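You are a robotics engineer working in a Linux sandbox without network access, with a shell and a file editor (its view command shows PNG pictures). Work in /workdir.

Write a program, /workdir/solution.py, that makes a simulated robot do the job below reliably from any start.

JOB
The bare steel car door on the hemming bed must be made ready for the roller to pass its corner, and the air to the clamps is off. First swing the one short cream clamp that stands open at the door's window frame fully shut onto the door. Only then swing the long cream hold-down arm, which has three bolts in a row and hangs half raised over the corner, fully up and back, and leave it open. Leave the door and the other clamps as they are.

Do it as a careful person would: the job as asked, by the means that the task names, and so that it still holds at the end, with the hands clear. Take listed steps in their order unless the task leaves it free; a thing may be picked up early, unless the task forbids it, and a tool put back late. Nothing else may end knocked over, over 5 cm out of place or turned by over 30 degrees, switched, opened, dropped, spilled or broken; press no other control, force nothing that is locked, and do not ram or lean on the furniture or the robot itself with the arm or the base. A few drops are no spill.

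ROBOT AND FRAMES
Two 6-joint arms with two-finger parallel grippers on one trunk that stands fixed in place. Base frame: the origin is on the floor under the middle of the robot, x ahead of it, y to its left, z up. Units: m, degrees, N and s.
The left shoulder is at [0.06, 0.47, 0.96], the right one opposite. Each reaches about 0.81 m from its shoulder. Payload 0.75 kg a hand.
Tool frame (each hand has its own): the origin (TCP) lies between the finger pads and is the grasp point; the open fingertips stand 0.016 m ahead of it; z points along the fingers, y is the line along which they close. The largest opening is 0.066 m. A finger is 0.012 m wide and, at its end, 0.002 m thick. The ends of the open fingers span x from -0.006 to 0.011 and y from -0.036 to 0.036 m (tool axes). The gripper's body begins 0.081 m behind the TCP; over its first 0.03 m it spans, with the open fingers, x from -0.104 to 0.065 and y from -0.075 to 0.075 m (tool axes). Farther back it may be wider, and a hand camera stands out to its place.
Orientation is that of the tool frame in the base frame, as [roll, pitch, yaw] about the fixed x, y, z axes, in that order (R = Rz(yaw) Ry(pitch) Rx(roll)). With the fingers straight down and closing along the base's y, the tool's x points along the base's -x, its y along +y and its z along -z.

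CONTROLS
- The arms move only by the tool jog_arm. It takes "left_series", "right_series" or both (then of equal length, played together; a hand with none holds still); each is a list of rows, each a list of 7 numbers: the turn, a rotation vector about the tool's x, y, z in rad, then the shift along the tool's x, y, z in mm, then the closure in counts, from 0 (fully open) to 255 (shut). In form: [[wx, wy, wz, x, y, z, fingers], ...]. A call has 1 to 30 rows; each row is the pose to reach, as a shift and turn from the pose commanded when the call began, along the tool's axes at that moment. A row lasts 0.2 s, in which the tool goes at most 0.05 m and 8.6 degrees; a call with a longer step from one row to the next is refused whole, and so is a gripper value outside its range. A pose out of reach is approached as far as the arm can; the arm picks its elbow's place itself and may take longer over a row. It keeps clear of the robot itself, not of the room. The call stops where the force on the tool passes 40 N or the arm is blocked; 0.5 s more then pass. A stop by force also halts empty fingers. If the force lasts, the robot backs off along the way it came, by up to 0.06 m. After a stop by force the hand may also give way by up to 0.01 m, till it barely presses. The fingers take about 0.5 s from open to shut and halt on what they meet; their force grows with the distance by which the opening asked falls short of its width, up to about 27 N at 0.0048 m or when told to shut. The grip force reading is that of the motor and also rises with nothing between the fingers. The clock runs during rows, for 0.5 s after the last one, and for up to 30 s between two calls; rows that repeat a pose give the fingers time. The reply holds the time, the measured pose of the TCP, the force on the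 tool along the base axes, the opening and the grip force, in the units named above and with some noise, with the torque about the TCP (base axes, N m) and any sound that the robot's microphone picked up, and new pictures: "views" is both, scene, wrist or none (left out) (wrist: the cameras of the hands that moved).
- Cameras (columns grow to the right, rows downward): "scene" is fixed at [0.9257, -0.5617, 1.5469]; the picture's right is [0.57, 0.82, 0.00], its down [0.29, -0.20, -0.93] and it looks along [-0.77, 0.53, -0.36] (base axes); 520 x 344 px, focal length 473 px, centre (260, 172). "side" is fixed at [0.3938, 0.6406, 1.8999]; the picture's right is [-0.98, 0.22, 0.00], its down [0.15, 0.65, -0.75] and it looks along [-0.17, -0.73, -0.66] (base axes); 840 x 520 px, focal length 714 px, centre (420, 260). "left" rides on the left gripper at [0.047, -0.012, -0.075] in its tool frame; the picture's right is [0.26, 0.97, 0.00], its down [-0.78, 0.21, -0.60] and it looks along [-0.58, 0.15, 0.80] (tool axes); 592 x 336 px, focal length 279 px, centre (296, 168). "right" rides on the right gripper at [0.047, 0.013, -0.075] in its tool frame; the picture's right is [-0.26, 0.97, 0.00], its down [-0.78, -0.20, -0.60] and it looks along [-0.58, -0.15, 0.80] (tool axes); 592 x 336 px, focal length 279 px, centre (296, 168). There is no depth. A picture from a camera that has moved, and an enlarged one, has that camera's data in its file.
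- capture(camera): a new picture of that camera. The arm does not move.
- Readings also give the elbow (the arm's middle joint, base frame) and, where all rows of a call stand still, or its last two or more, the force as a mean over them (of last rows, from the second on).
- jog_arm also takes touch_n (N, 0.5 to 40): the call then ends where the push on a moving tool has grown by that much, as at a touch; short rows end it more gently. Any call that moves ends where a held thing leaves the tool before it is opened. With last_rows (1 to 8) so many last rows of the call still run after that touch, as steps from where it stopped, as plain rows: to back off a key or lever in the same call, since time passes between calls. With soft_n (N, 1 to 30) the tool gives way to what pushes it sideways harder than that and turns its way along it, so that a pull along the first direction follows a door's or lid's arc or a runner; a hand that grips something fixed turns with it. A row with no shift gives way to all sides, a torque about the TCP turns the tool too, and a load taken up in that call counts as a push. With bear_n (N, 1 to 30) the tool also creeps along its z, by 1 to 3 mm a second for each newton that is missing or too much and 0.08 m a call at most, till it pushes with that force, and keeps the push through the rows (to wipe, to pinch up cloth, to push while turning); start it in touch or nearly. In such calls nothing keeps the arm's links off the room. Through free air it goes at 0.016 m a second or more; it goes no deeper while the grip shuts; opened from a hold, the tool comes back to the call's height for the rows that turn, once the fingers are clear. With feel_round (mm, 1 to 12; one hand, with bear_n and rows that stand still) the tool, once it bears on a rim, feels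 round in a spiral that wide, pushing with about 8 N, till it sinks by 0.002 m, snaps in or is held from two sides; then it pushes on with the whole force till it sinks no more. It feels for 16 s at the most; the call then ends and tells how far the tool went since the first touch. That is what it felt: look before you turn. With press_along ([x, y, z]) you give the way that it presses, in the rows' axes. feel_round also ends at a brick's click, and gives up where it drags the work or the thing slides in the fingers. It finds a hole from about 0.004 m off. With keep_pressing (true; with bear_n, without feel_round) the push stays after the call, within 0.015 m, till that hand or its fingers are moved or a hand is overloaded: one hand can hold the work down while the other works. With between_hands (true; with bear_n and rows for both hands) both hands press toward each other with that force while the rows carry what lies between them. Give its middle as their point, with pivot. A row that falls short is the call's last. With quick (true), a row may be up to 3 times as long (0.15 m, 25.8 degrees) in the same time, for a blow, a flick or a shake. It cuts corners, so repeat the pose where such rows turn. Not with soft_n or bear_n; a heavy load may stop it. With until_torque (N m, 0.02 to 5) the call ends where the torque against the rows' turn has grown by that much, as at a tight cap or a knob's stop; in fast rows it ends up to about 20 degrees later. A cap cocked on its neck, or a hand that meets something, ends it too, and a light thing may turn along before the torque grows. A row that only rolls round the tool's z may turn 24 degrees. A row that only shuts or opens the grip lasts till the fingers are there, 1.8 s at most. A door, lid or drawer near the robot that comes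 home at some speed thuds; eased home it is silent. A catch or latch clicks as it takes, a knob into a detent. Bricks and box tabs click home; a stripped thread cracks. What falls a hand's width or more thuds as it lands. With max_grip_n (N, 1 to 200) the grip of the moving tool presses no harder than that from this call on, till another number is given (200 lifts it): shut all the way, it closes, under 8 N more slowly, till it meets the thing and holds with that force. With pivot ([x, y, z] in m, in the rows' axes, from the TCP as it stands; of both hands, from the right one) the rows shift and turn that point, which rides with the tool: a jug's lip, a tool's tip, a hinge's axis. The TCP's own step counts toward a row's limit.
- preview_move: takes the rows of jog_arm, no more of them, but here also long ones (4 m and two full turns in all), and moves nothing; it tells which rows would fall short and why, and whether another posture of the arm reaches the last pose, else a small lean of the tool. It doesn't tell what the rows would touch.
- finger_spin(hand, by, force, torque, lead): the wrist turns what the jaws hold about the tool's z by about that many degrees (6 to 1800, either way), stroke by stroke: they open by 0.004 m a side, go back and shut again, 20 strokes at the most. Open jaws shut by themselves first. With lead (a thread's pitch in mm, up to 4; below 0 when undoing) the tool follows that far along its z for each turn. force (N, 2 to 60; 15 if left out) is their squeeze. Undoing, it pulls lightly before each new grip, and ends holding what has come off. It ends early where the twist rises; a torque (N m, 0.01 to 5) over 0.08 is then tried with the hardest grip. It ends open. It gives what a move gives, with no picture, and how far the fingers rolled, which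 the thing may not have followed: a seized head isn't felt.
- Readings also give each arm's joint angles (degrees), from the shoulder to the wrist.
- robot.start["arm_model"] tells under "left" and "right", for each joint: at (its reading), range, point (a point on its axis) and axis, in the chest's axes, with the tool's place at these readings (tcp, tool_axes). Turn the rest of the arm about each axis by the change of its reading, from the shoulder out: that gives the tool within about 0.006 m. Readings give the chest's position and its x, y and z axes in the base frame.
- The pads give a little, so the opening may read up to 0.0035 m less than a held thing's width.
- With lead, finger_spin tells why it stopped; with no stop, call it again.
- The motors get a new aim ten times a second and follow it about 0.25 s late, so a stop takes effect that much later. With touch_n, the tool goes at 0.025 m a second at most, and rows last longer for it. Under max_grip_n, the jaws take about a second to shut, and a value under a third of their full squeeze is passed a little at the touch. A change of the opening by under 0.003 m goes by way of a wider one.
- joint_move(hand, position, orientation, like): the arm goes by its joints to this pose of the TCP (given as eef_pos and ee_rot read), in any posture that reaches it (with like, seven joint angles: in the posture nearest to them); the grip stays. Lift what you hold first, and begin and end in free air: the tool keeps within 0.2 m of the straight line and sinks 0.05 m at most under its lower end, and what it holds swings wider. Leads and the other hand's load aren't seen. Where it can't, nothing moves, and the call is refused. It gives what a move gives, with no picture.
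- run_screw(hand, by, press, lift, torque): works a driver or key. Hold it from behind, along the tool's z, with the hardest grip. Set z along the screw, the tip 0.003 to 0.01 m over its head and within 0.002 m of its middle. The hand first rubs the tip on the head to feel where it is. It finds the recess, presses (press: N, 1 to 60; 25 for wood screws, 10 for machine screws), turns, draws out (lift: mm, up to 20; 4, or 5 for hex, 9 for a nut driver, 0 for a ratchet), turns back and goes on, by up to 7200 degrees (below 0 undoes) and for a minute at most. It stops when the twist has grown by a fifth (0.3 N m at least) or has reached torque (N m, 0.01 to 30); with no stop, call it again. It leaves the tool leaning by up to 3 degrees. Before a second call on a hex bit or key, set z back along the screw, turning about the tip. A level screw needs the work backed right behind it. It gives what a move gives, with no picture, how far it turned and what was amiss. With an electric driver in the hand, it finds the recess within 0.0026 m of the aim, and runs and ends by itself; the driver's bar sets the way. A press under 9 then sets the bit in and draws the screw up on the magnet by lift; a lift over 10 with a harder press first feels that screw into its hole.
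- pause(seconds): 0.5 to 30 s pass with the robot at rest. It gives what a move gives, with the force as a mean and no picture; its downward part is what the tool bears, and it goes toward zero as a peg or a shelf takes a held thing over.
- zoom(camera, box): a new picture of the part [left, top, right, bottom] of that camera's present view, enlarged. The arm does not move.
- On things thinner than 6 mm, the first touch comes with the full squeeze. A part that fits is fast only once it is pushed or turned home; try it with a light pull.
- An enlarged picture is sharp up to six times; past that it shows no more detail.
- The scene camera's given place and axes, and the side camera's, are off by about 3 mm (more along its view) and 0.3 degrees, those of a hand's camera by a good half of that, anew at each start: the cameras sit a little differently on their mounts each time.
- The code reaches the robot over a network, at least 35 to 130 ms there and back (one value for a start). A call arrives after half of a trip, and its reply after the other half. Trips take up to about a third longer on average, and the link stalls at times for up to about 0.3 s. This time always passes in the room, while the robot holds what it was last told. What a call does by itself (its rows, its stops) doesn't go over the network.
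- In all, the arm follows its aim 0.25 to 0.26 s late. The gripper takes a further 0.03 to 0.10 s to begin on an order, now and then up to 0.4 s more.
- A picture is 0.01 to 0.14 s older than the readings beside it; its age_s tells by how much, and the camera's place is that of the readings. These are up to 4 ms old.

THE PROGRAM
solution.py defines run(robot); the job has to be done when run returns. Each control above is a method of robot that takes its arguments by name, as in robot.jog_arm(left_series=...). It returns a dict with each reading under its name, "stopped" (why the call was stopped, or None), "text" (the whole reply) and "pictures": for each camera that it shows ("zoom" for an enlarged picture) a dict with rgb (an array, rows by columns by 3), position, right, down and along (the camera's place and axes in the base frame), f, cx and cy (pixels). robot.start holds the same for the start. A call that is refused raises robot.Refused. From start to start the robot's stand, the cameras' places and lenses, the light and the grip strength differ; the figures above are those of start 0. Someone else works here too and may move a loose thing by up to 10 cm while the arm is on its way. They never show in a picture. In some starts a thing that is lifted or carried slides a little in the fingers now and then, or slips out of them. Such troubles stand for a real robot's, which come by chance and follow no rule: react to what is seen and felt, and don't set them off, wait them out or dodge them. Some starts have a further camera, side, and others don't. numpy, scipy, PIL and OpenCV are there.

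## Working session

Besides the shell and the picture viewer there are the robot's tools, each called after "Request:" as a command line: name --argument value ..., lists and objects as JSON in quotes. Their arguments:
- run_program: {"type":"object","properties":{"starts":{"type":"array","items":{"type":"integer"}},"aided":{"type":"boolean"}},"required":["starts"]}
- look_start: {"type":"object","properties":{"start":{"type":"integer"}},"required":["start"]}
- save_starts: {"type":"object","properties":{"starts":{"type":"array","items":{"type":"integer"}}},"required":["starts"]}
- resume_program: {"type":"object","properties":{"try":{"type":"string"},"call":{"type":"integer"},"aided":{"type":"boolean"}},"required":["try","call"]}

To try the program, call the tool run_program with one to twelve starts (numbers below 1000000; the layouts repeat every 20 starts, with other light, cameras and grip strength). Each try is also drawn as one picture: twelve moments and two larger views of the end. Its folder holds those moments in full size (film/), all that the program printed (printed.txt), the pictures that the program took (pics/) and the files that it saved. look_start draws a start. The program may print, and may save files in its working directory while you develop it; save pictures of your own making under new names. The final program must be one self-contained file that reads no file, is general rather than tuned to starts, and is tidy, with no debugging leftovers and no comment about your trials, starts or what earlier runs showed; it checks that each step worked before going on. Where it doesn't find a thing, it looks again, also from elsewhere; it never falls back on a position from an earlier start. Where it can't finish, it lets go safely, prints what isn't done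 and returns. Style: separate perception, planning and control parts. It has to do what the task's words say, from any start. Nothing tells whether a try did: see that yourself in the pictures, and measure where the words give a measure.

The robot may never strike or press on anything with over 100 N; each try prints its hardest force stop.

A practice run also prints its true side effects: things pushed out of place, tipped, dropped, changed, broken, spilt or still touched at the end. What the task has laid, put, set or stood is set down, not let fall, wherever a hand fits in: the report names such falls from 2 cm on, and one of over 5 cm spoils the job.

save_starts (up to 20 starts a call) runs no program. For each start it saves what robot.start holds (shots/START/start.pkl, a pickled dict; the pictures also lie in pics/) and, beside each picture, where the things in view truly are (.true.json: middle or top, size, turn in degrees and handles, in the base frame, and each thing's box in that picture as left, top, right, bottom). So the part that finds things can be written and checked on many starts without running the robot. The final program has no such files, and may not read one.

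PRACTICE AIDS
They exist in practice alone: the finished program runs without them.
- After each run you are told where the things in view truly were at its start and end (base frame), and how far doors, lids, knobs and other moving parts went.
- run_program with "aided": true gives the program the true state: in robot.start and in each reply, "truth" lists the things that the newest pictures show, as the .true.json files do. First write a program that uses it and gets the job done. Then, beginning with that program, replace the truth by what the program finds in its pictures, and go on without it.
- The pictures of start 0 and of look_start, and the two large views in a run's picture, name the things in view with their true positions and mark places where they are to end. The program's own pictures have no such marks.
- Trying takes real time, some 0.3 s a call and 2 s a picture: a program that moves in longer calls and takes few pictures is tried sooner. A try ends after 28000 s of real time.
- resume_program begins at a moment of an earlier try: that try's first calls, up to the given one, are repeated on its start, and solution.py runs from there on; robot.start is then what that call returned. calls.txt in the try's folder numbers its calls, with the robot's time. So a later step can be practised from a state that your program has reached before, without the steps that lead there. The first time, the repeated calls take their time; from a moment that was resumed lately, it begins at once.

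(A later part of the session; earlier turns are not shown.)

View /tmp/z_clamp.png

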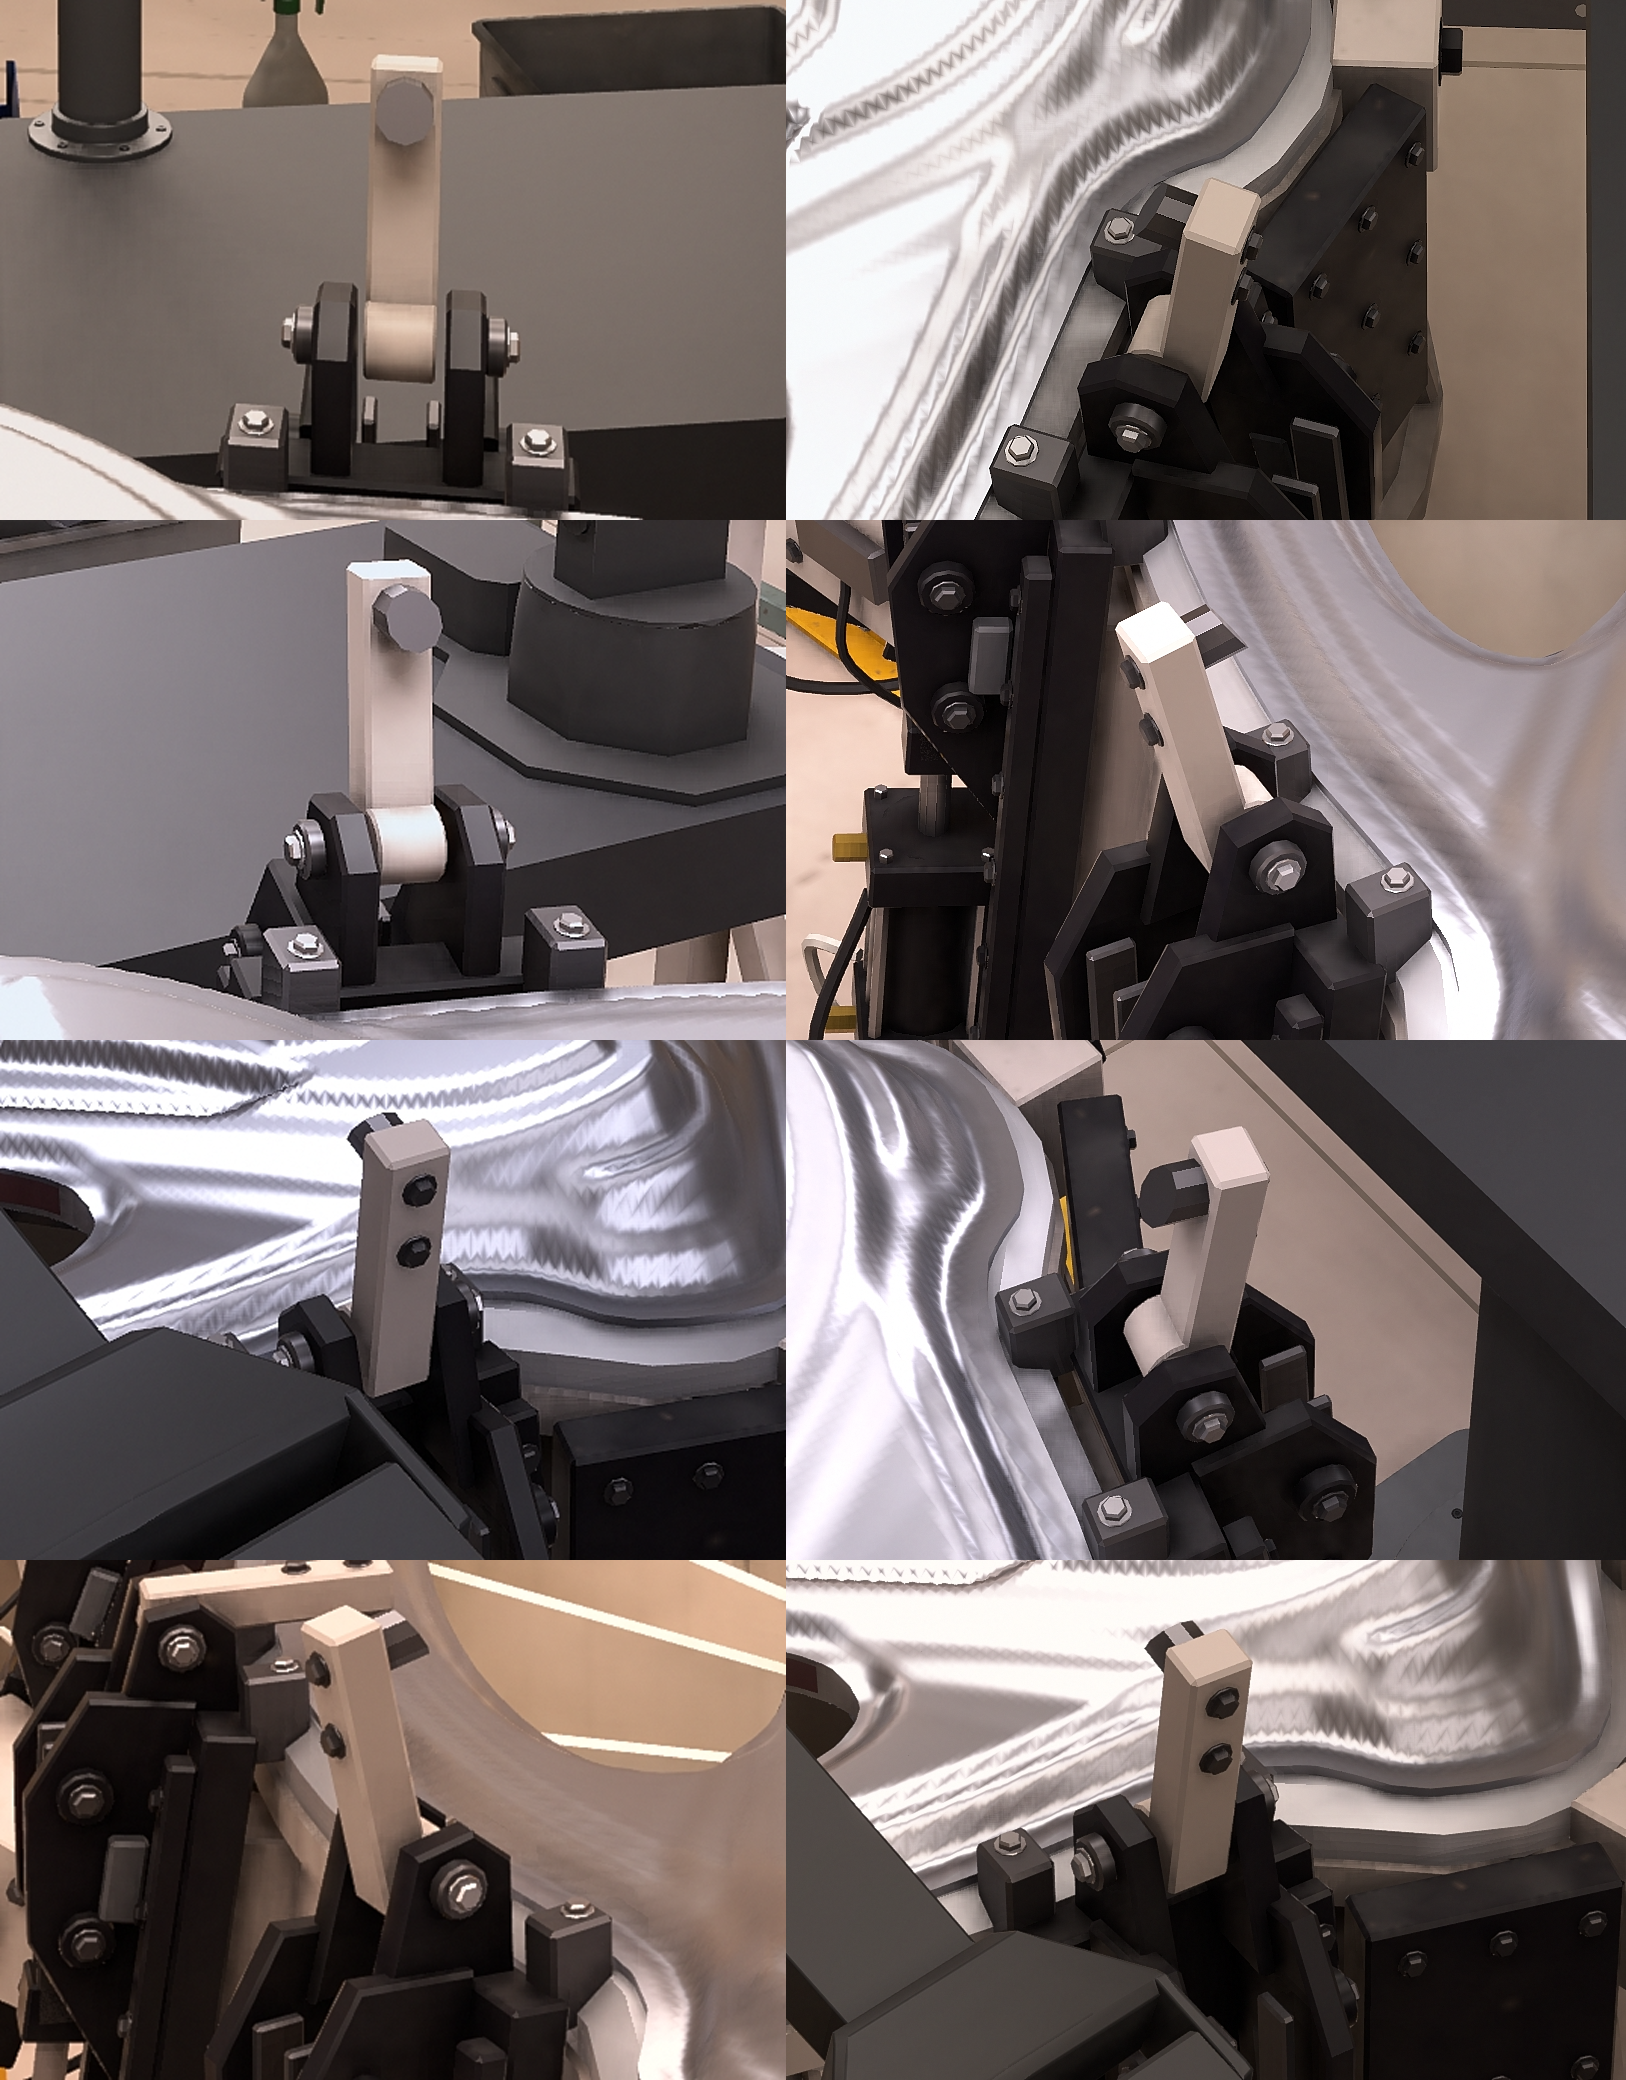

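View /tmp/z_arm.png

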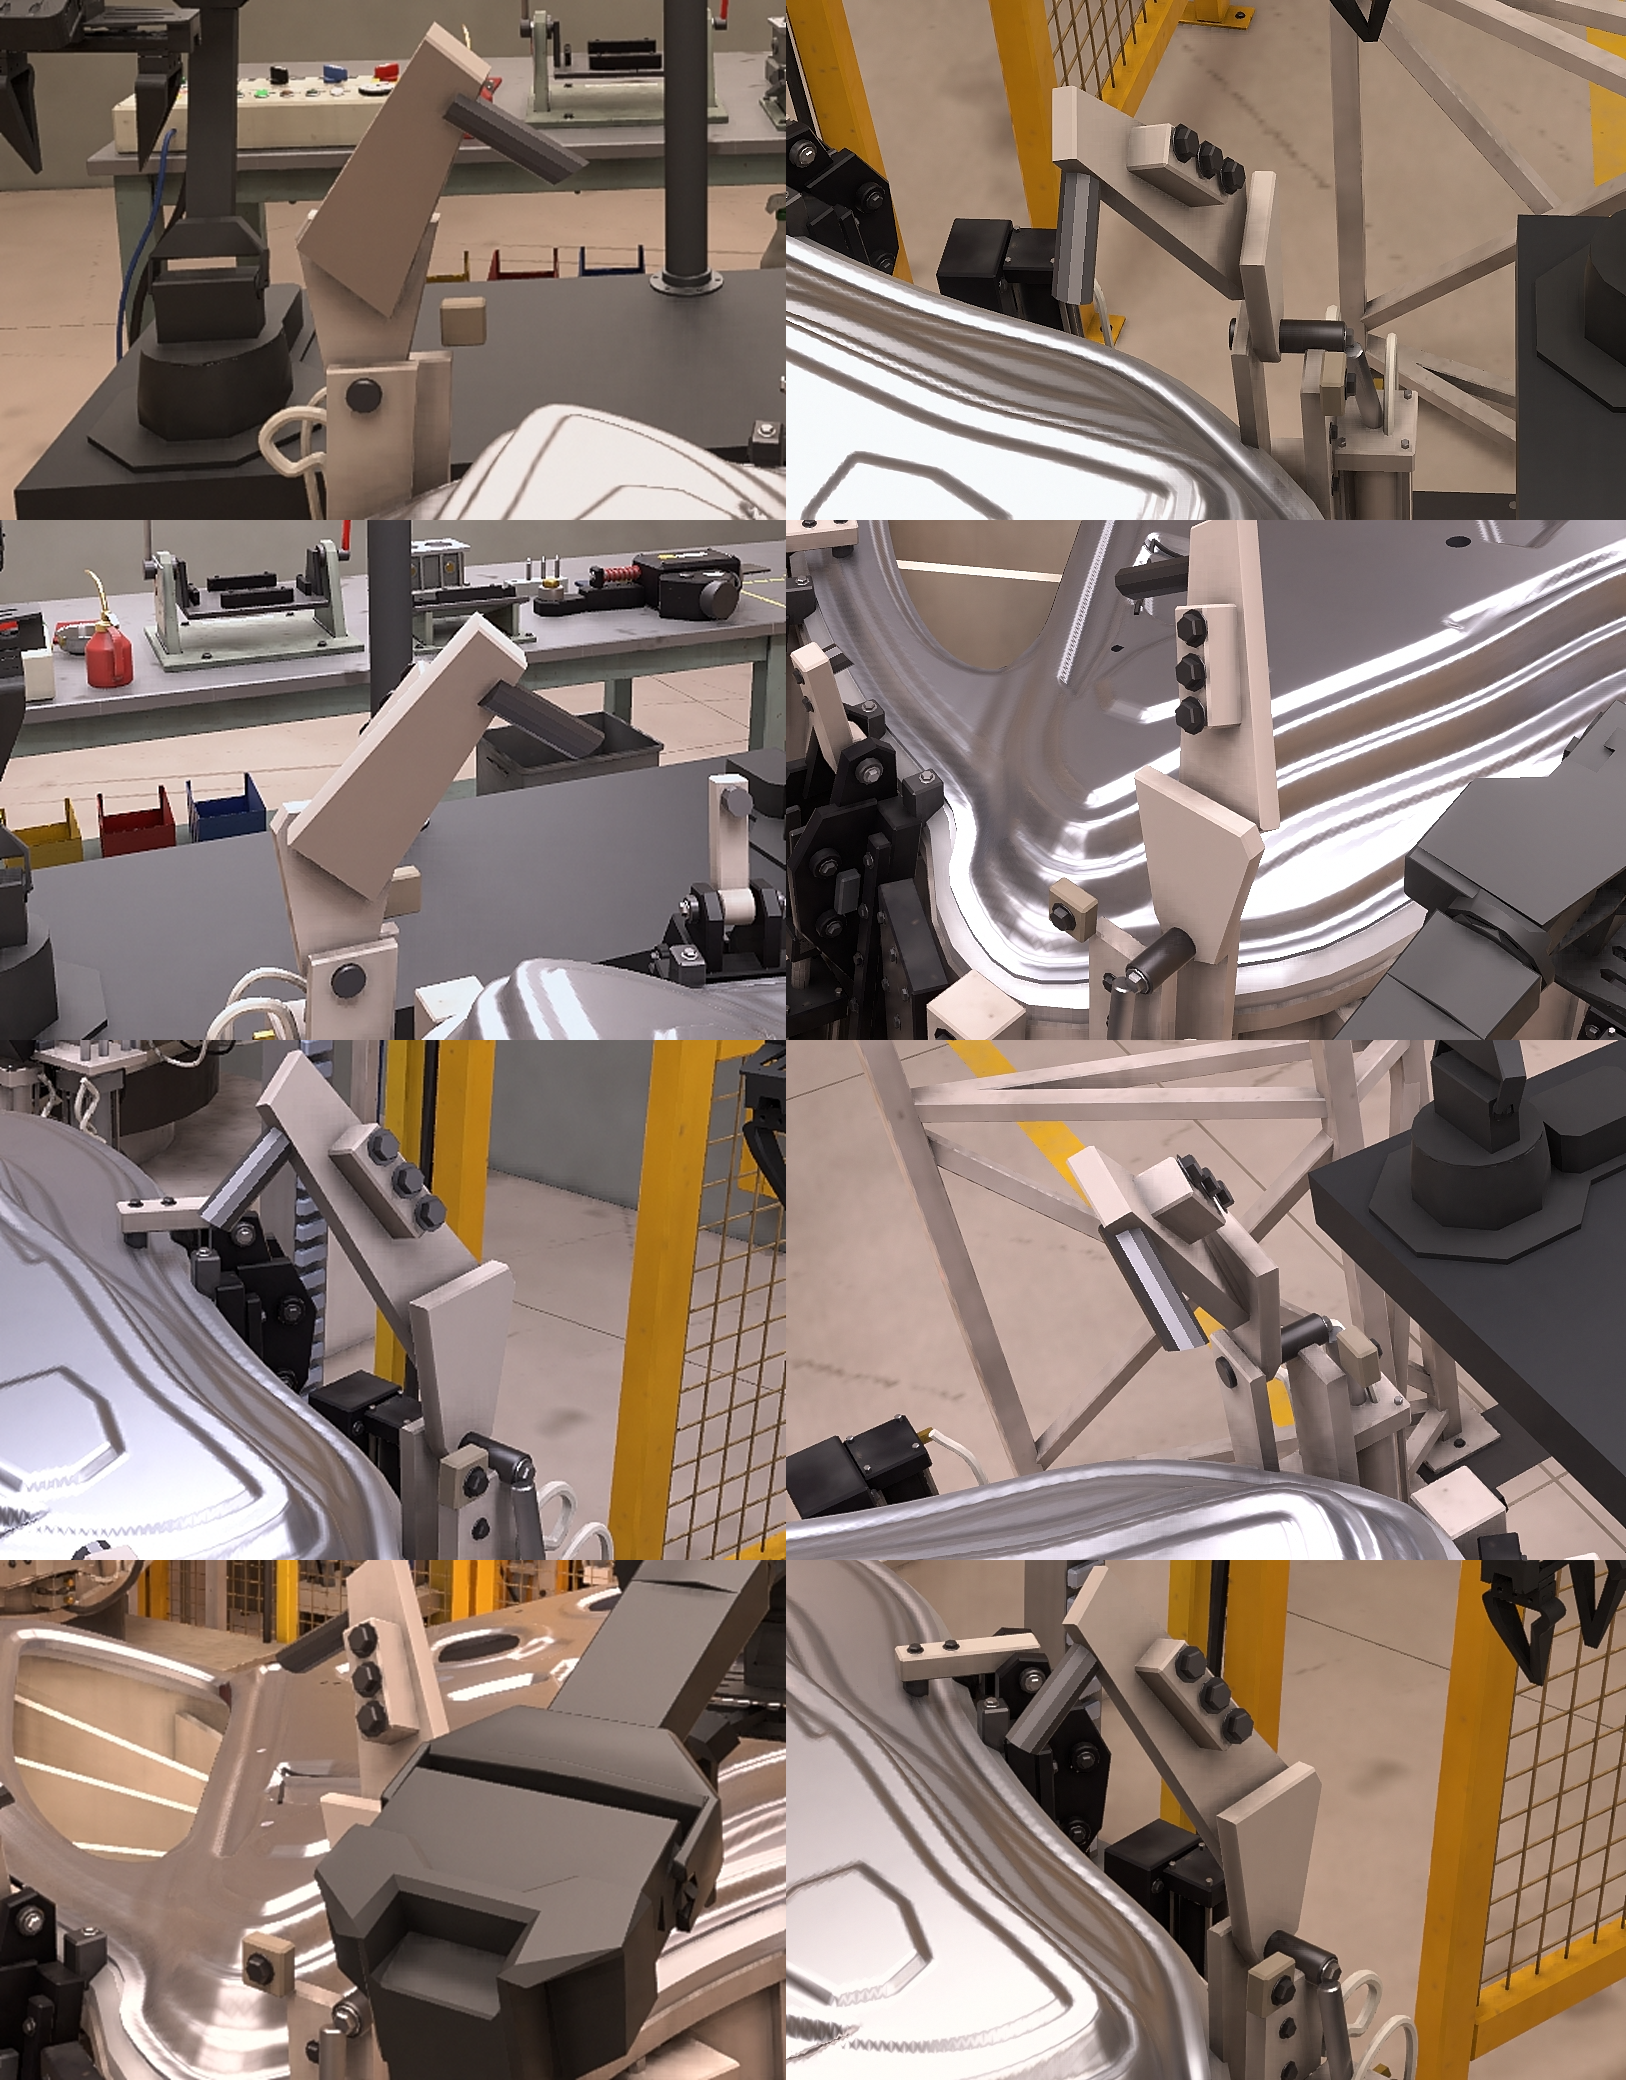

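```bash
cd /workdir; cat > solution.py <<'E'
import numpy as np, pickle
def run(robot):
    s=robot.start
    P={t['name']:t for t in s['truth']}
    off=np.array(P['pillar clamp']['pivot'])-[0.347,0.06,0.972]
    for cam in ('scene','side'):
        if cam not in s['pictures']: continue
        p=s['pictures'][cam]
        H,W=p['rgb'].shape[:2]
        for c,size in (((0.342,0.061,0.995),0.08),((0.385,-0.245,1.10),0.165)):
            c=np.array(c)+off-p['position']
            z=c@p['along']; u=p['cx']+p['f']*(c@p['right'])/z; v=p['cy']+p['f']*(c@p['down'])/z
            h=p['f']*size/z; w=h*W/H
            u=np.clip(u,w,W-w); v=np.clip(v,h,H-h)
            box=[int(max(0,u-w)),int(max(0,v-h)),int(min(W,u+w)),int(min(H,v+h))]
            r=robot.zoom(camera=cam,box=box)
E
```

```text
(no output)
```

Request:
run_program --starts '[0,3,5,11,15,16,17,18]' --aided true

```text
start 0: the program ran to its end; ended at 0 s after 4 calls; force stops 0; side effects: none; picture: runs/003_start0/film.png
truly, at the start (base frame, m): pillar clamp middle [0.334, 0.064, 1.01], turned to 100.0 degrees (shut 0.0, open 100.0); long hold-down arm middle [0.396, -0.248, 1.138], turned to 56.0 degrees (shut 0.0, open 95.0); roof edge clamp middle [0.496, 0.322, 0.979], turned to -0.2 degrees (shut 0.0, open 100.0); left guide roller middle [0.15, 0.775, 0.993], turned to -0.0 degrees (shut 0.0, open 360.0); left guide roller middle [0.09, 0.75, 0.982], turned to 0.0 degrees (shut 0.0, open 360.0); left guide roller middle [0.03, 0.744, 0.974], turned to 0.0 degrees (shut 0.0, open 360.0); frame clamp middle [0.699, 0.56, 0.988], turned to -0.2 degrees (shut 0.0, open 100.0)
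truly, at the end (base frame, m): pillar clamp middle [0.334, 0.064, 1.01], turned to 100.0 degrees (shut 0.0, open 100.0); long hold-down arm middle [0.396, -0.248, 1.138], turned to 56.0 degrees (shut 0.0, open 95.0); roof edge clamp middle [0.496, 0.322, 0.979], turned to -0.2 degrees (shut 0.0, open 100.0); left guide roller middle [0.15, 0.775, 0.993], turned to -0.0 degrees (shut 0.0, open 360.0); left guide roller middle [0.09, 0.75, 0.982], turned to 0.0 degrees (shut 0.0, open 360.0); left guide roller middle [0.03, 0.744, 0.974], turned to 0.0 degrees (shut 0.0, open 360.0); frame clamp middle [0.699, 0.56, 0.988], turned to -0.2 degrees (shut 0.0, open 100.0)
truly, parts that move: pillar clamp turns from 0 (shut) to 100 (open) degrees: 100 at the start, 100 to 100 on the way, 100 at the end; long hold-down arm turns from 0 (shut) to 95 (open) degrees: 56 at the start, 56 to 56 on the way, 56 at the end; roof edge clamp turns from 0 (shut) to 100 (open) degrees: -0.2 at the start, -0.2 to -0.2 on the way, -0.2 at the end; left guide roller turns from 0 (shut) to 360 (open) degrees: -0 at the start, -0 to -0 on the way, -0 at the end; left guide roller turns from 0 (shut) to 360 (open) degrees: 0 at the start, 0 to 0 on the way, 0 at the end; left guide roller turns from 0 (shut) to 360 (open) degrees: 0 at the start, 0 to 0 on the way, 0 at the end; frame clamp turns from 0 (shut) to 100 (open) degrees: -0.2 at the start, -0.2 to -0.2 on the way, -0.2 at the end

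start 3: the program ran to its end; ended at 0 s after 4 calls; force stops 0; side effects: none; picture: runs/003_start3/film.png
truly, at the start (base frame, m): pillar clamp middle [0.334, 0.064, 1.01], turned to 100.0 degrees (shut 0.0, open 100.0); long hold-down arm middle [0.396, -0.248, 1.138], turned to 56.0 degrees (shut 0.0, open 95.0); roof edge clamp middle [0.496, 0.322, 0.979], turned to -0.2 degrees (shut 0.0, open 100.0); left guide roller middle [0.15, 0.775, 0.993], turned to -0.0 degrees (shut 0.0, open 360.0); left guide roller middle [0.09, 0.75, 0.982], turned to 0.0 degrees (shut 0.0, open 360.0); left guide roller middle [0.03, 0.744, 0.974], turned to 0.0 degrees (shut 0.0, open 360.0); frame clamp middle [0.699, 0.56, 0.988], turned to -0.2 degrees (shut 0.0, open 100.0)
truly, at the end (base frame, m): pillar clamp middle [0.334, 0.064, 1.01], turned to 100.0 degrees (shut 0.0, open 100.0); long hold-down arm middle [0.396, -0.248, 1.138], turned to 56.0 degrees (shut 0.0, open 95.0); roof edge clamp middle [0.496, 0.322, 0.979], turned to -0.2 degrees (shut 0.0, open 100.0); left guide roller middle [0.15, 0.775, 0.993], turned to -0.0 degrees (shut 0.0, open 360.0); left guide roller middle [0.09, 0.75, 0.982], turned to 0.0 degrees (shut 0.0, open 360.0); left guide roller middle [0.03, 0.744, 0.974], turned to 0.0 degrees (shut 0.0, open 360.0); frame clamp middle [0.699, 0.56, 0.988], turned to -0.2 degrees (shut 0.0, open 100.0)
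truly, parts that move: pillar clamp turns from 0 (shut) to 100 (open) degrees: 100 at the start, 100 to 100 on the way, 100 at the end; long hold-down arm turns from 0 (shut) to 95 (open) degrees: 56 at the start, 56 to 56 on the way, 56 at the end; roof edge clamp turns from 0 (shut) to 100 (open) degrees: -0.2 at the start, -0.2 to -0.2 on the way, -0.2 at the end; left guide roller turns from 0 (shut) to 360 (open) degrees: -0 at the start, -0 to -0 on the way, -0 at the end; left guide roller turns from 0 (shut) to 360 (open) degrees: 0 at the start, 0 to 0 on the way, 0 at the end; left guide roller turns from 0 (shut) to 360 (open) degrees: 0 at the start, 0 to 0 on the way, 0 at the end; frame clamp turns from 0 (shut) to 100 (open) degrees: -0.2 at the start, -0.2 to -0.2 on the way, -0.2 at the end

start 5: the program ran to its end; ended at 0 s after 4 calls; force stops 0; side effects: none; picture: runs/003_start5/film.png
truly, at the start (base frame, m): pillar clamp middle [0.334, 0.114, 1.01], turned to 100.0 degrees (shut 0.0, open 100.0); long hold-down arm middle [0.396, -0.198, 1.138], turned to 56.0 degrees (shut 0.0, open 95.0); roof edge clamp middle [0.496, 0.372, 0.979], turned to -0.2 degrees (shut 0.0, open 100.0); left guide roller middle [0.15, 0.825, 0.993], turned to -0.0 degrees (shut 0.0, open 360.0); left guide roller middle [0.09, 0.8, 0.982], turned to 0.0 degrees (shut 0.0, open 360.0)
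truly, at the end (base frame, m): pillar clamp middle [0.334, 0.114, 1.01], turned to 100.0 degrees (shut 0.0, open 100.0); long hold-down arm middle [0.396, -0.198, 1.138], turned to 56.0 degrees (shut 0.0, open 95.0); roof edge clamp middle [0.496, 0.372, 0.979], turned to -0.2 degrees (shut 0.0, open 100.0); left guide roller middle [0.15, 0.825, 0.993], turned to -0.0 degrees (shut 0.0, open 360.0); left guide roller middle [0.09, 0.8, 0.982], turned to 0.0 degrees (shut 0.0, open 360.0)
truly, parts that move: pillar clamp turns from 0 (shut) to 100 (open) degrees: 100 at the start, 100 to 100 on the way, 100 at the end; long hold-down arm turns from 0 (shut) to 95 (open) degrees: 56 at the start, 56 to 56 on the way, 56 at the end; roof edge clamp turns from 0 (shut) to 100 (open) degrees: -0.2 at the start, -0.2 to -0.2 on the way, -0.2 at the end; left guide roller turns from 0 (shut) to 360 (open) degrees: -0 at the start, -0 to -0 on the way, -0 at the end; left guide roller turns from 0 (shut) to 360 (open) degrees: 0 at the start, 0 to 0 on the way, 0 at the end

start 11: the program ran to its end; ended at 0 s after 4 calls; force stops 0; side effects: none; picture: runs/003_start11/film.png
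truly, at the start (base frame, m): pillar clamp middle [0.384, 0.114, 1.01], turned to 100.0 degrees (shut 0.0, open 100.0); long hold-down arm middle [0.446, -0.198, 1.138], turned to 56.0 degrees (shut 0.0, open 95.0); roof edge clamp middle [0.546, 0.372, 0.979], turned to -0.2 degrees (shut 0.0, open 100.0); left guide roller middle [0.2, 0.825, 0.993], turned to -0.0 degrees (shut 0.0, open 360.0); left guide roller middle [0.14, 0.8, 0.982], turned to 0.0 degrees (shut 0.0, open 360.0); left guide roller middle [0.08, 0.794, 0.974], turned to 0.0 degrees (shut 0.0, open 360.0)
truly, at the end (base frame, m): pillar clamp middle [0.384, 0.114, 1.01], turned to 100.0 degrees (shut 0.0, open 100.0); long hold-down arm middle [0.446, -0.198, 1.138], turned to 56.0 degrees (shut 0.0, open 95.0); roof edge clamp middle [0.546, 0.372, 0.979], turned to -0.2 degrees (shut 0.0, open 100.0); left guide roller middle [0.2, 0.825, 0.993], turned to -0.0 degrees (shut 0.0, open 360.0); left guide roller middle [0.14, 0.8, 0.982], turned to 0.0 degrees (shut 0.0, open 360.0); left guide roller middle [0.08, 0.794, 0.974], turned to 0.0 degrees (shut 0.0, open 360.0)
truly, parts that move: pillar clamp turns from 0 (shut) to 100 (open) degrees: 100 at the start, 100 to 100 on the way, 100 at the end; long hold-down arm turns from 0 (shut) to 95 (open) degrees: 56 at the start, 56 to 56 on the way, 56 at the end; roof edge clamp turns from 0 (shut) to 100 (open) degrees: -0.2 at the start, -0.2 to -0.2 on the way, -0.2 at the end; left guide roller turns from 0 (shut) to 360 (open) degrees: -0 at the start, -0 to -0 on the way, -0 at the end; left guide roller turns from 0 (shut) to 360 (open) degrees: 0 at the start, 0 to 0 on the way, 0 at the end; left guide roller turns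 from 0 (shut) to 360 (open) degrees: 0 at the start, 0 to 0 on the way, 0 at the end

start 15: the program ran to its end; ended at 0 s after 4 calls; force stops 0; side effects: none; picture: runs/003_start15/film.png
truly, at the start (base frame, m): pillar clamp middle [0.384, 0.114, 1.01], turned to 100.0 degrees (shut 0.0, open 100.0); long hold-down arm middle [0.446, -0.198, 1.138], turned to 56.0 degrees (shut 0.0, open 95.0); roof edge clamp middle [0.546, 0.372, 0.979], turned to -0.2 degrees (shut 0.0, open 100.0); left guide roller middle [0.2, 0.825, 0.993], turned to -0.0 degrees (shut 0.0, open 360.0); left guide roller middle [0.14, 0.8, 0.982], turned to 0.0 degrees (shut 0.0, open 360.0); left guide roller middle [0.08, 0.794, 0.974], turned to 0.0 degrees (shut 0.0, open 360.0); right guide roller middle [0.12, -0.83, 0.987], turned to -0.0 degrees (shut 0.0, open 360.0)
truly, at the end (base frame, m): pillar clamp middle [0.384, 0.114, 1.01], turned to 100.0 degrees (shut 0.0, open 100.0); long hold-down arm middle [0.446, -0.198, 1.138], turned to 56.0 degrees (shut 0.0, open 95.0); roof edge clamp middle [0.546, 0.372, 0.979], turned to -0.2 degrees (shut 0.0, open 100.0); left guide roller middle [0.2, 0.825, 0.993], turned to -0.0 degrees (shut 0.0, open 360.0); left guide roller middle [0.14, 0.8, 0.982], turned to 0.0 degrees (shut 0.0, open 360.0); left guide roller middle [0.08, 0.794, 0.974], turned to 0.0 degrees (shut 0.0, open 360.0); right guide roller middle [0.12, -0.83, 0.987], turned to -0.0 degrees (shut 0.0, open 360.0)
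truly, parts that move: pillar clamp turns from 0 (shut) to 100 (open) degrees: 100 at the start, 100 to 100 on the way, 100 at the end; long hold-down arm turns from 0 (shut) to 95 (open) degrees: 56 at the start, 56 to 56 on the way, 56 at the end; roof edge clamp turns from 0 (shut) to 100 (open) degrees: -0.2 at the start, -0.2 to -0.2 on the way, -0.2 at the end; left guide roller turns from 0 (shut) to 360 (open) degrees: -0 at the start, -0 to -0 on the way, -0 at the end; left guide roller turns from 0 (shut) to 360 (open) degrees: 0 at the start, 0 to 0 on the way, 0 at the end; left guide roller turns from 0 (shut) to 360 (open) degrees: 0 at the start, 0 to 0 on the way, 0 at the end; right guide roller turns from 0 (shut) to 360 (open) degrees: -0 at the start, -0 to -0 on the way, -0 at the end

start 16: the program ran to its end; ended at 1 s after 4 calls; force stops 0; side effects: none; picture: runs/003_start16/film.png
truly, at the start (base frame, m): pillar clamp middle [0.334, 0.114, 1.01], turned to 100.0 degrees (shut 0.0, open 100.0); long hold-down arm middle [0.396, -0.198, 1.138], turned to 56.0 degrees (shut 0.0, open 95.0); roof edge clamp middle [0.496, 0.372, 0.979], turned to -0.2 degrees (shut 0.0, open 100.0); left guide roller middle [0.15, 0.825, 0.993], turned to -0.0 degrees (shut 0.0, open 360.0); left guide roller middle [0.09, 0.8, 0.982], turned to 0.0 degrees (shut 0.0, open 360.0)
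truly, at the end (base frame, m): pillar clamp middle [0.334, 0.114, 1.01], turned to 100.0 degrees (shut 0.0, open 100.0); long hold-down arm middle [0.396, -0.198, 1.138], turned to 56.0 degrees (shut 0.0, open 95.0); roof edge clamp middle [0.496, 0.372, 0.979], turned to -0.2 degrees (shut 0.0, open 100.0); left guide roller middle [0.15, 0.825, 0.993], turned to -0.0 degrees (shut 0.0, open 360.0); left guide roller middle [0.09, 0.8, 0.982], turned to 0.0 degrees (shut 0.0, open 360.0)
truly, parts that move: pillar clamp turns from 0 (shut) to 100 (open) degrees: 100 at the start, 100 to 100 on the way, 100 at the end; long hold-down arm turns from 0 (shut) to 95 (open) degrees: 56 at the start, 56 to 56 on the way, 56 at the end; roof edge clamp turns from 0 (shut) to 100 (open) degrees: -0.2 at the start, -0.2 to -0.2 on the way, -0.2 at the end; left guide roller turns from 0 (shut) to 360 (open) degrees: -0 at the start, -0 to -0 on the way, -0 at the end; left guide roller turns from 0 (shut) to 360 (open) degrees: 0 at the start, 0 to 0 on the way, 0 at the end

start 17: the program ran to its end; ended at 1 s after 4 calls; force stops 0; side effects: none; picture: runs/003_start17/film.png
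truly, at the start (base frame, m): pillar clamp middle [0.334, 0.114, 1.01], turned to 100.0 degrees (shut 0.0, open 100.0); long hold-down arm middle [0.396, -0.198, 1.138], turned to 56.0 degrees (shut 0.0, open 95.0); roof edge clamp middle [0.496, 0.372, 0.979], turned to -0.2 degrees (shut 0.0, open 100.0)
truly, at the end (base frame, m): pillar clamp middle [0.334, 0.114, 1.01], turned to 100.0 degrees (shut 0.0, open 100.0); long hold-down arm middle [0.396, -0.198, 1.138], turned to 56.0 degrees (shut 0.0, open 95.0); roof edge clamp middle [0.496, 0.372, 0.979], turned to -0.2 degrees (shut 0.0, open 100.0)
truly, parts that move: pillar clamp turns from 0 (shut) to 100 (open) degrees: 100 at the start, 100 to 100 on the way, 100 at the end; long hold-down arm turns from 0 (shut) to 95 (open) degrees: 56 at the start, 56 to 56 on the way, 56 at the end; roof edge clamp turns from 0 (shut) to 100 (open) degrees: -0.2 at the start, -0.2 to -0.2 on the way, -0.2 at the end

start 18: the program ran to its end; ended at 0 s after 4 calls; force stops 0; side effects: none; picture: runs/003_start18/film.png
truly, at the start (base frame, m): pillar clamp middle [0.334, 0.114, 1.01], turned to 100.0 degrees (shut 0.0, open 100.0); long hold-down arm middle [0.396, -0.198, 1.138], turned to 56.0 degrees (shut 0.0, open 95.0); roof edge clamp middle [0.496, 0.372, 0.979], turned to -0.2 degrees (shut 0.0, open 100.0); left guide roller middle [0.15, 0.825, 0.993], turned to -0.0 degrees (shut 0.0, open 360.0); left guide roller middle [0.09, 0.8, 0.982], turned to 0.0 degrees (shut 0.0, open 360.0)
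truly, at the end (base frame, m): pillar clamp middle [0.334, 0.114, 1.01], turned to 100.0 degrees (shut 0.0, open 100.0); long hold-down arm middle [0.396, -0.198, 1.138], turned to 56.0 degrees (shut 0.0, open 95.0); roof edge clamp middle [0.496, 0.372, 0.979], turned to -0.2 degrees (shut 0.0, open 100.0); left guide roller middle [0.15, 0.825, 0.993], turned to -0.0 degrees (shut 0.0, open 360.0); left guide roller middle [0.09, 0.8, 0.982], turned to 0.0 degrees (shut 0.0, open 360.0)
truly, parts that move: pillar clamp turns from 0 (shut) to 100 (open) degrees: 100 at the start, 100 to 100 on the way, 100 at the end; long hold-down arm turns from 0 (shut) to 95 (open) degrees: 56 at the start, 56 to 56 on the way, 56 at the end; roof edge clamp turns from 0 (shut) to 100 (open) degrees: -0.2 at the start, -0.2 to -0.2 on the way, -0.2 at the end; left guide roller turns from 0 (shut) to 360 (open) degrees: -0 at the start, -0 to -0 on the way, -0 at the end; left guide roller turns from 0 (shut) to 360 (open) degrees: 0 at the start, 0 to 0 on the way, 0 at the end
```

```bash
mkdir -p /workdir/dev; cd /workdir/dev; cat > lib.py <<'E'
import json, glob, numpy as np, cv2
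OFF={}
for i in range(20):
    t=json.load(open(f'/workdir/shots/{i}/pics/000_scene.true.json'))['things']
    p=[x for x in t if x['name']=='long hold-down arm'][0]['pivot']
    OFF[i]=np.array(p)-[0.35,-0.277,1.004]
def load(path,start=None):
    d=json.load(open(path.replace('.png','.json')))
    for k in ('position','right','down','along'): d[k]=np.array(d[k],float)
    d['rgb']=cv2.imread(path)[:,:,::-1].copy()
    if start is not None: d['position']=d['position']-OFF[start%20]
    return d
def zoom(start,k):
    f=glob.glob(f'/workdir/runs/00[23]_start{start}/pics/00{k}_zoom.png')[0]
    return load(f,start)
def proj(c,P):
    d=np.asarray(P)-c['position']; z=d@c['along']
    return np.stack([c['cx']+c['f']*(d@c['right'])/z,c['cy']+c['f']*(d@c['down'])/z],-1)
def ray(c,uv):
    d=c['along']+c['right']*(uv[0]-c['cx'])/c['f']+c['down']*(uv[1]-c['cy'])/c['f']
    return d/np.linalg.norm(d)
def tri(obs):
    A=np.zeros((3,3));b=np.zeros(3)
    for c,uv in obs:
        d=ray(c,uv);M=np.eye(3)-np.outer(d,d);A+=M;b+=M@c['position']
    X=np.linalg.solve(A,b)
    return X,[np.round(proj(c,X)-uv,1).tolist() for c,uv in obs]
E
python3 -c "
from lib import *
L=[(15,2),(3,4),(11,4),(16,4),(18,4),(17,2)]
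ims=[]
for s,k in L:
    a=zoom(s,k)['rgb'][:,:,::-1]
    if a.shape[0]!=520: a=cv2.resize(a,None,fx=520/344,fy=520/344,interpolation=cv2.INTER_CUBIC)[:520]
    c=a.shape[1]//2
    ims.append(a[:,c-250:c+250])
cv2.imwrite('/tmp/a.png',np.vstack([np.hstack(ims[:3]),np.hstack(ims[3:])]))
"
```

```text
(no output)
```

View /tmp/a.png

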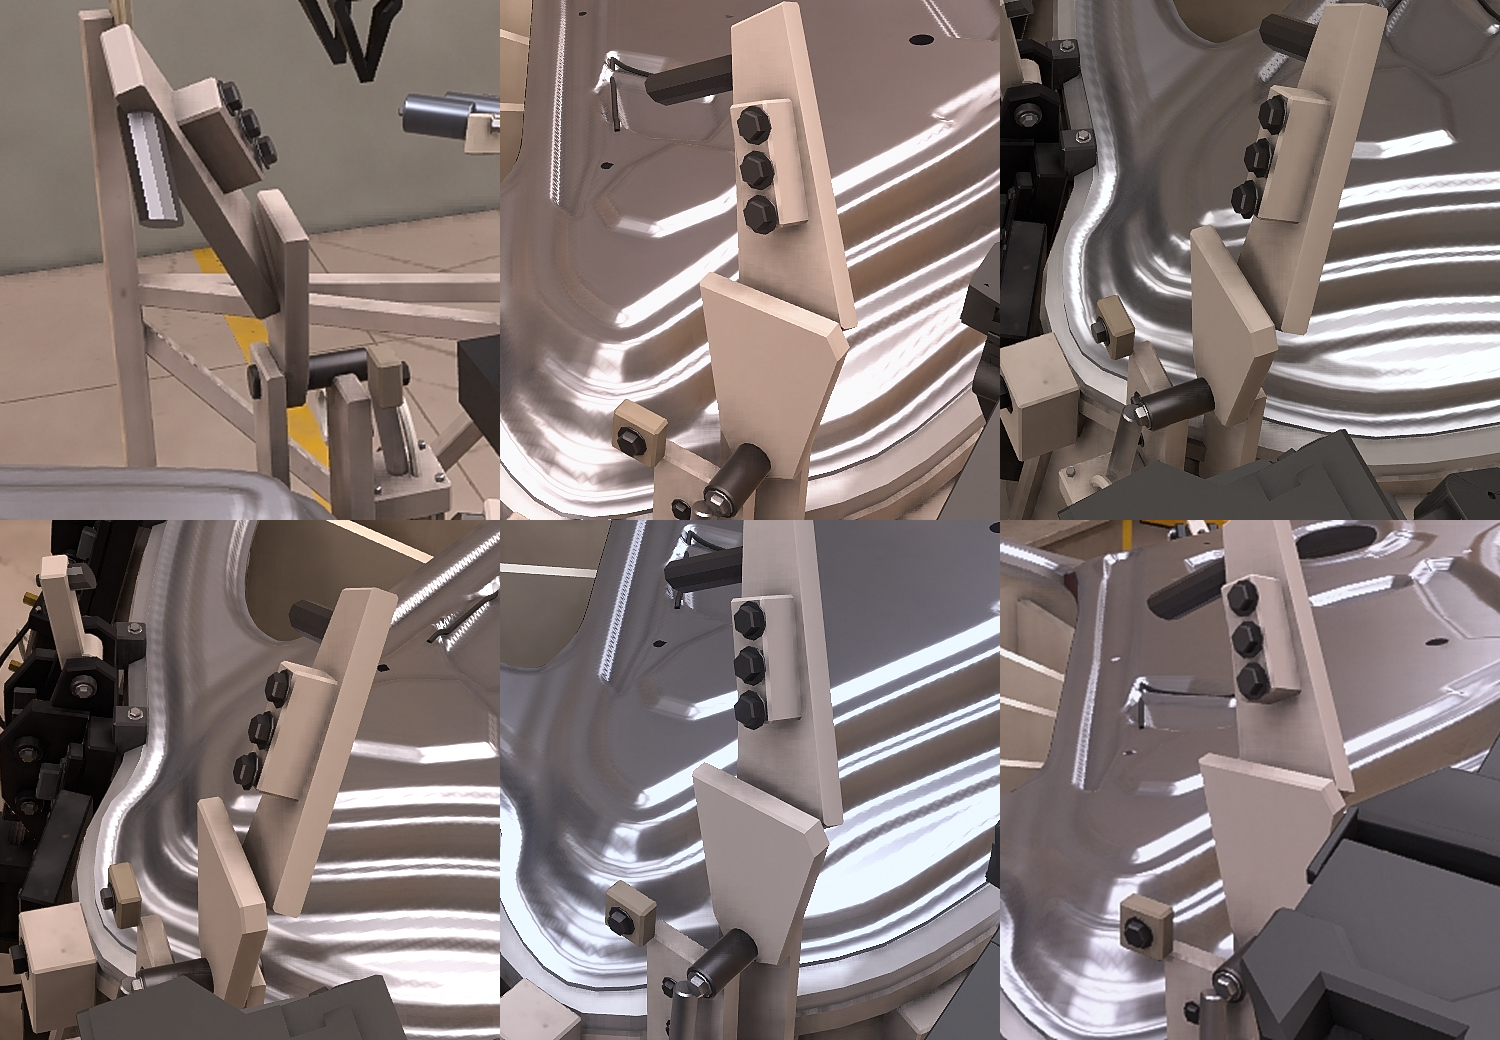

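```bash
cd /workdir/dev; cat > tri1.py <<'E'
from lib import *
np.set_printoptions(precision=4,suppress=True)
obs={}
def add(s,k,ox,oy,crop,picks):
    c=zoom(s,k); sc=520/c['rgb'].shape[0]
    x0=(int(round(c['rgb'].shape[1]*sc))//2-250) if crop else 0
    for n,(u,v) in picks.items(): obs.setdefault(n,[]).append((c,np.array([(u-ox+x0)/sc,(v-oy)/sc])))
add(15,2,0,0,1,dict(B1=(231,96),B2=(248,123),B3=(265,152),T1=(114,29),T2=(131,95),M3=(265,315),PE=(160,220),PR=(140,115),K1=(296,241),K2=(268,191),K4=(297,405),CU=(385,375),PV=(255,381)))
add(3,4,500,0,1,dict(B1=(754,124),B2=(757,171),B3=(760,215),T1=(790,6),T2=(735,28),M4=(847,326),K1=(706,280),K2=(835,325),K3=(843,346),K5=(800,475),CU=(638,428),PE=(652,88),LK=(722,499),BL1=(790,102),BL2=(806,221),BL3=(768,104),BL4=(778,228)))
add(11,4,1000,0,1,dict(B1=(1272,115),B2=(1257,157),B3=(1244,199),T1=(1372,10),T2=(1332,6),M4=(1293,330),K1=(1200,230),K2=(1262,330),K3=(1260,360),K5=(1237,422),CU=(1115,325),PE=(1267,30),LK=(1143,413),BL1=(1329,100),BL2=(1298,223),BL3=(1291,99),BL4=(1258,217)))
add(16,4,0,520,1,dict(B1=(278,688),B2=(261,730),B3=(245,771),T1=(385,594),T2=(352,592),M4=(287,912),K1=(208,801),K2=(253,908),CU=(123,893),PE=(296,615),BL1=(335,682),BL2=(294,798),BL3=(298,676),BL4=(259,791)))
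add(18,4,500,520,1,dict(B1=(748,620),B2=(748,665),B3=(749,709),M4=(833,822),K1=(699,769),K2=(812,824),K3=(822,848),K5=(782,960),CU=(630,912),PE=(670,575),LK=(703,983),BL1=(793,597),BL2=(800,716),BL3=(765,600),BL4=(771,721)))
add(17,2,1000,520,1,dict(B1=(1241,597),B2=(1246,638),B3=(1252,681),K1=(1204,763),K2=(1330,783),CU=(1146,925),PE=(1155,607),M4=(1346,790),LK=(1227,986),BL1=(1277,578),BL2=(1299,690),BL3=(1255,580),BL4=(1276,697)))
add(6,2,0,0,0,dict(T1=(431,32),T2=(484,73),M4=(300,247),M3=(390,316),PR=(455,108),PE=(572,172),CU=(463,321),PV=(363,395)))
add(2,2,0,520,0,dict(T1=(474,618),T2=(523,660),M4=(290,842),M3=(358,897),PR=(490,695),PE=(590,743),PV=(347,981)))
add(7,2,0,1040,0,dict(T1=(299,1054),T2=(262,1105),B1=(383,1146),B2=(406,1180),B3=(430,1214),K1=(417,1308),K2=(500,1266),PE=(212,1220),PR=(282,1140),CU=(463,1478),LK=(518,1468),K4=(440,1450)))
add(12,4,786,1560,0,dict(T1=(1103,1570),T2=(1069,1624),B1=(1190,1662),B2=(1214,1695),B3=(1238,1727),K1=(1222,1814),K2=(1311,1768),PE=(1020,1742),PR=(1085,1657),CU=(1273,1980),LK=(1328,1967),K4=(1253,1955)))
add(6,4,786,0,0,dict(B1=(1185,143),B2=(1210,160),B3=(1233,176),T1=(1064,90),T2=(1066,160),PE=(1073,297),PR=(1081,178),K1=(1254,265),K2=(1264,175),K4=(1268,358),CU=(1333,383),M3=(1237,297),LK=(1345,336),PV=(1232,332)))
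for n,o in obs.items():
    X,e=tri(o); print(n,X-[0.35,-0.277,1.004],len(o),np.abs(e).max())
obs={}
print('clamp')
# clamp montage
add(6,1,0,0,0,dict(TOP=(407,62),PAD=(405,111),PL=(287,331),PR=(514,345),SL=(255,420),SR=(537,438)))
add(6,3,786,0,0,dict(TOP=(1222,211),PR=(1130,437),SL=(1120,228),SR=(1021,448),B1=(1254,245),B2=(1244,288)))
add(2,1,0,520,0,dict(TOP=(388,569),PAD=(412,620),PL=(293,848),SL=(308,943),SR=(568,920),PR=(512,830)))
add(2,3,786,520,0,dict(TOP=(1155,631),PL=(1281,878),SL=(1397,878),SR=(1277,733),B1=(1129,673),B2=(1148,730)))
add(7,1,0,1040,0,dict(TOP=(407,1142),B1=(420,1191),B2=(415,1252),PR=(288,1355)))
add(7,3,786,1040,0,dict(TOP=(1232,1154),PR=(1213,1425),SL=(1024,1300),SR=(1113,1508),PAD=(1150,1200)))
add(12,1,0,1560,0,dict(TOP=(342,1619),B1=(318,1668),B2=(332,1741),PL=(465,1890),SL=(577,1907),SR=(285,1665)))
add(12,3,786,1560,0,dict(TOP=(1208,1652),B1=(1224,1702),B2=(1217,1758),PR=(1083,1866),SR=(1009,1842)))
a=np.array([-0.25,-0.97,0]);a/=np.linalg.norm(a); f=np.array([0.97,-0.25,0]);f/=np.linalg.norm(f)
for n,o in obs.items():
    X,e=tri(o); d=X-[0.347,0.06,0.972]; print(n,X,np.array([d@f,-d@a,d[2]]),len(o),np.abs(e).max())
E
python3 tri1.py
```

```text
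B1 [0.0454 0.0503 0.2105] 9 10.3
B2 [0.0337 0.0395 0.1884] 9 10.5
B3 [0.0225 0.0286 0.1662] 9 9.3
T1 [0.1088 0.0635 0.2604] 9 8.5
T2 [0.1065 0.0963 0.2331] 9 10.1
M3 [0.0266 0.0166 0.0519] 4 7.0
PE [0.0987 0.1475 0.1707] 11 12.9
PR [0.1032 0.0796 0.2105] 6 10.6
K1 [0.0104 0.0525 0.1124] 9 14.8
K2 [ 0.0107 -0.0324  0.1183] 9 5.7
K4 [ 0.0127  0.0174 -0.0077] 4 9.1
CU [-0.0393  0.0626  0.0155] 10 12.4
PV [ 0.0356  0.0007 -0.0005] 4 4.9
M4 [ 0.0316 -0.0336  0.1059] 7 8.5
K3 [ 0.0003 -0.0443  0.1128] 3 1.5
K5 [ 0.0106 -0.0235 -0.0099] 3 7.8
LK [-0.0419  0.0015 -0.0012] 7 10.2
BL1 [0.0758 0.0416 0.2159] 5 10.4
BL2 [0.0458 0.0075 0.1577] 5 9.3
BL3 [0.0539 0.0463 0.2214] 5 7.2
BL4 [0.0261 0.0158 0.1597] 5 8.5
clamp
TOP [0.3218 0.0689 1.072 ] [-0.0266  0.0023  0.1   ] 8 15.6
PAD [0.352  0.0593 1.0627] [0.005  0.0006 0.0907] 3 6.7
PL [0.3329 0.0224 0.9695] [-0.0043 -0.0399 -0.0025] 4 9.1
PR [0.3603 0.1019 0.9727] [0.0024 0.0439 0.0007] 6 8.8
SL [0.3759 0.0017 0.9565] [ 0.0425 -0.0493 -0.0155] 6 8.1
SR [0.3952 0.1123 0.9735] [0.0336 0.0627 0.0015] 7 90.4
B1 [0.3108 0.0731 1.057 ] [-0.0383  0.0037  0.085 ] 5 15.4
B2 [0.3159 0.0719 1.0272] [-0.0331  0.0038  0.0552] 5 15.8
```

```bash
cd /workdir/dev; python3 -c "
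from lib import *
L=[(15,1),(3,3),(11,3),(16,3),(18,3),(17,1),(0,3),(5,3),(17,3)]
ims=[]
for s,k in L:
    a=zoom(s,k)['rgb'][:,:,::-1]
    a=(255*(a/255.)**0.6).astype(np.uint8)
    if a.shape[0]!=520: a=cv2.resize(a,None,fx=520/344,fy=520/344,interpolation=cv2.INTER_CUBIC)[:520]
    c=a.shape[1]//2
    ims.append(a[:,c-250:c+250])
cv2.imwrite('/tmp/a.png',np.vstack([np.hstack(ims[:3]),np.hstack(ims[3:6]),np.hstack(ims[6:])]))
"
```

```text
(no output)
```

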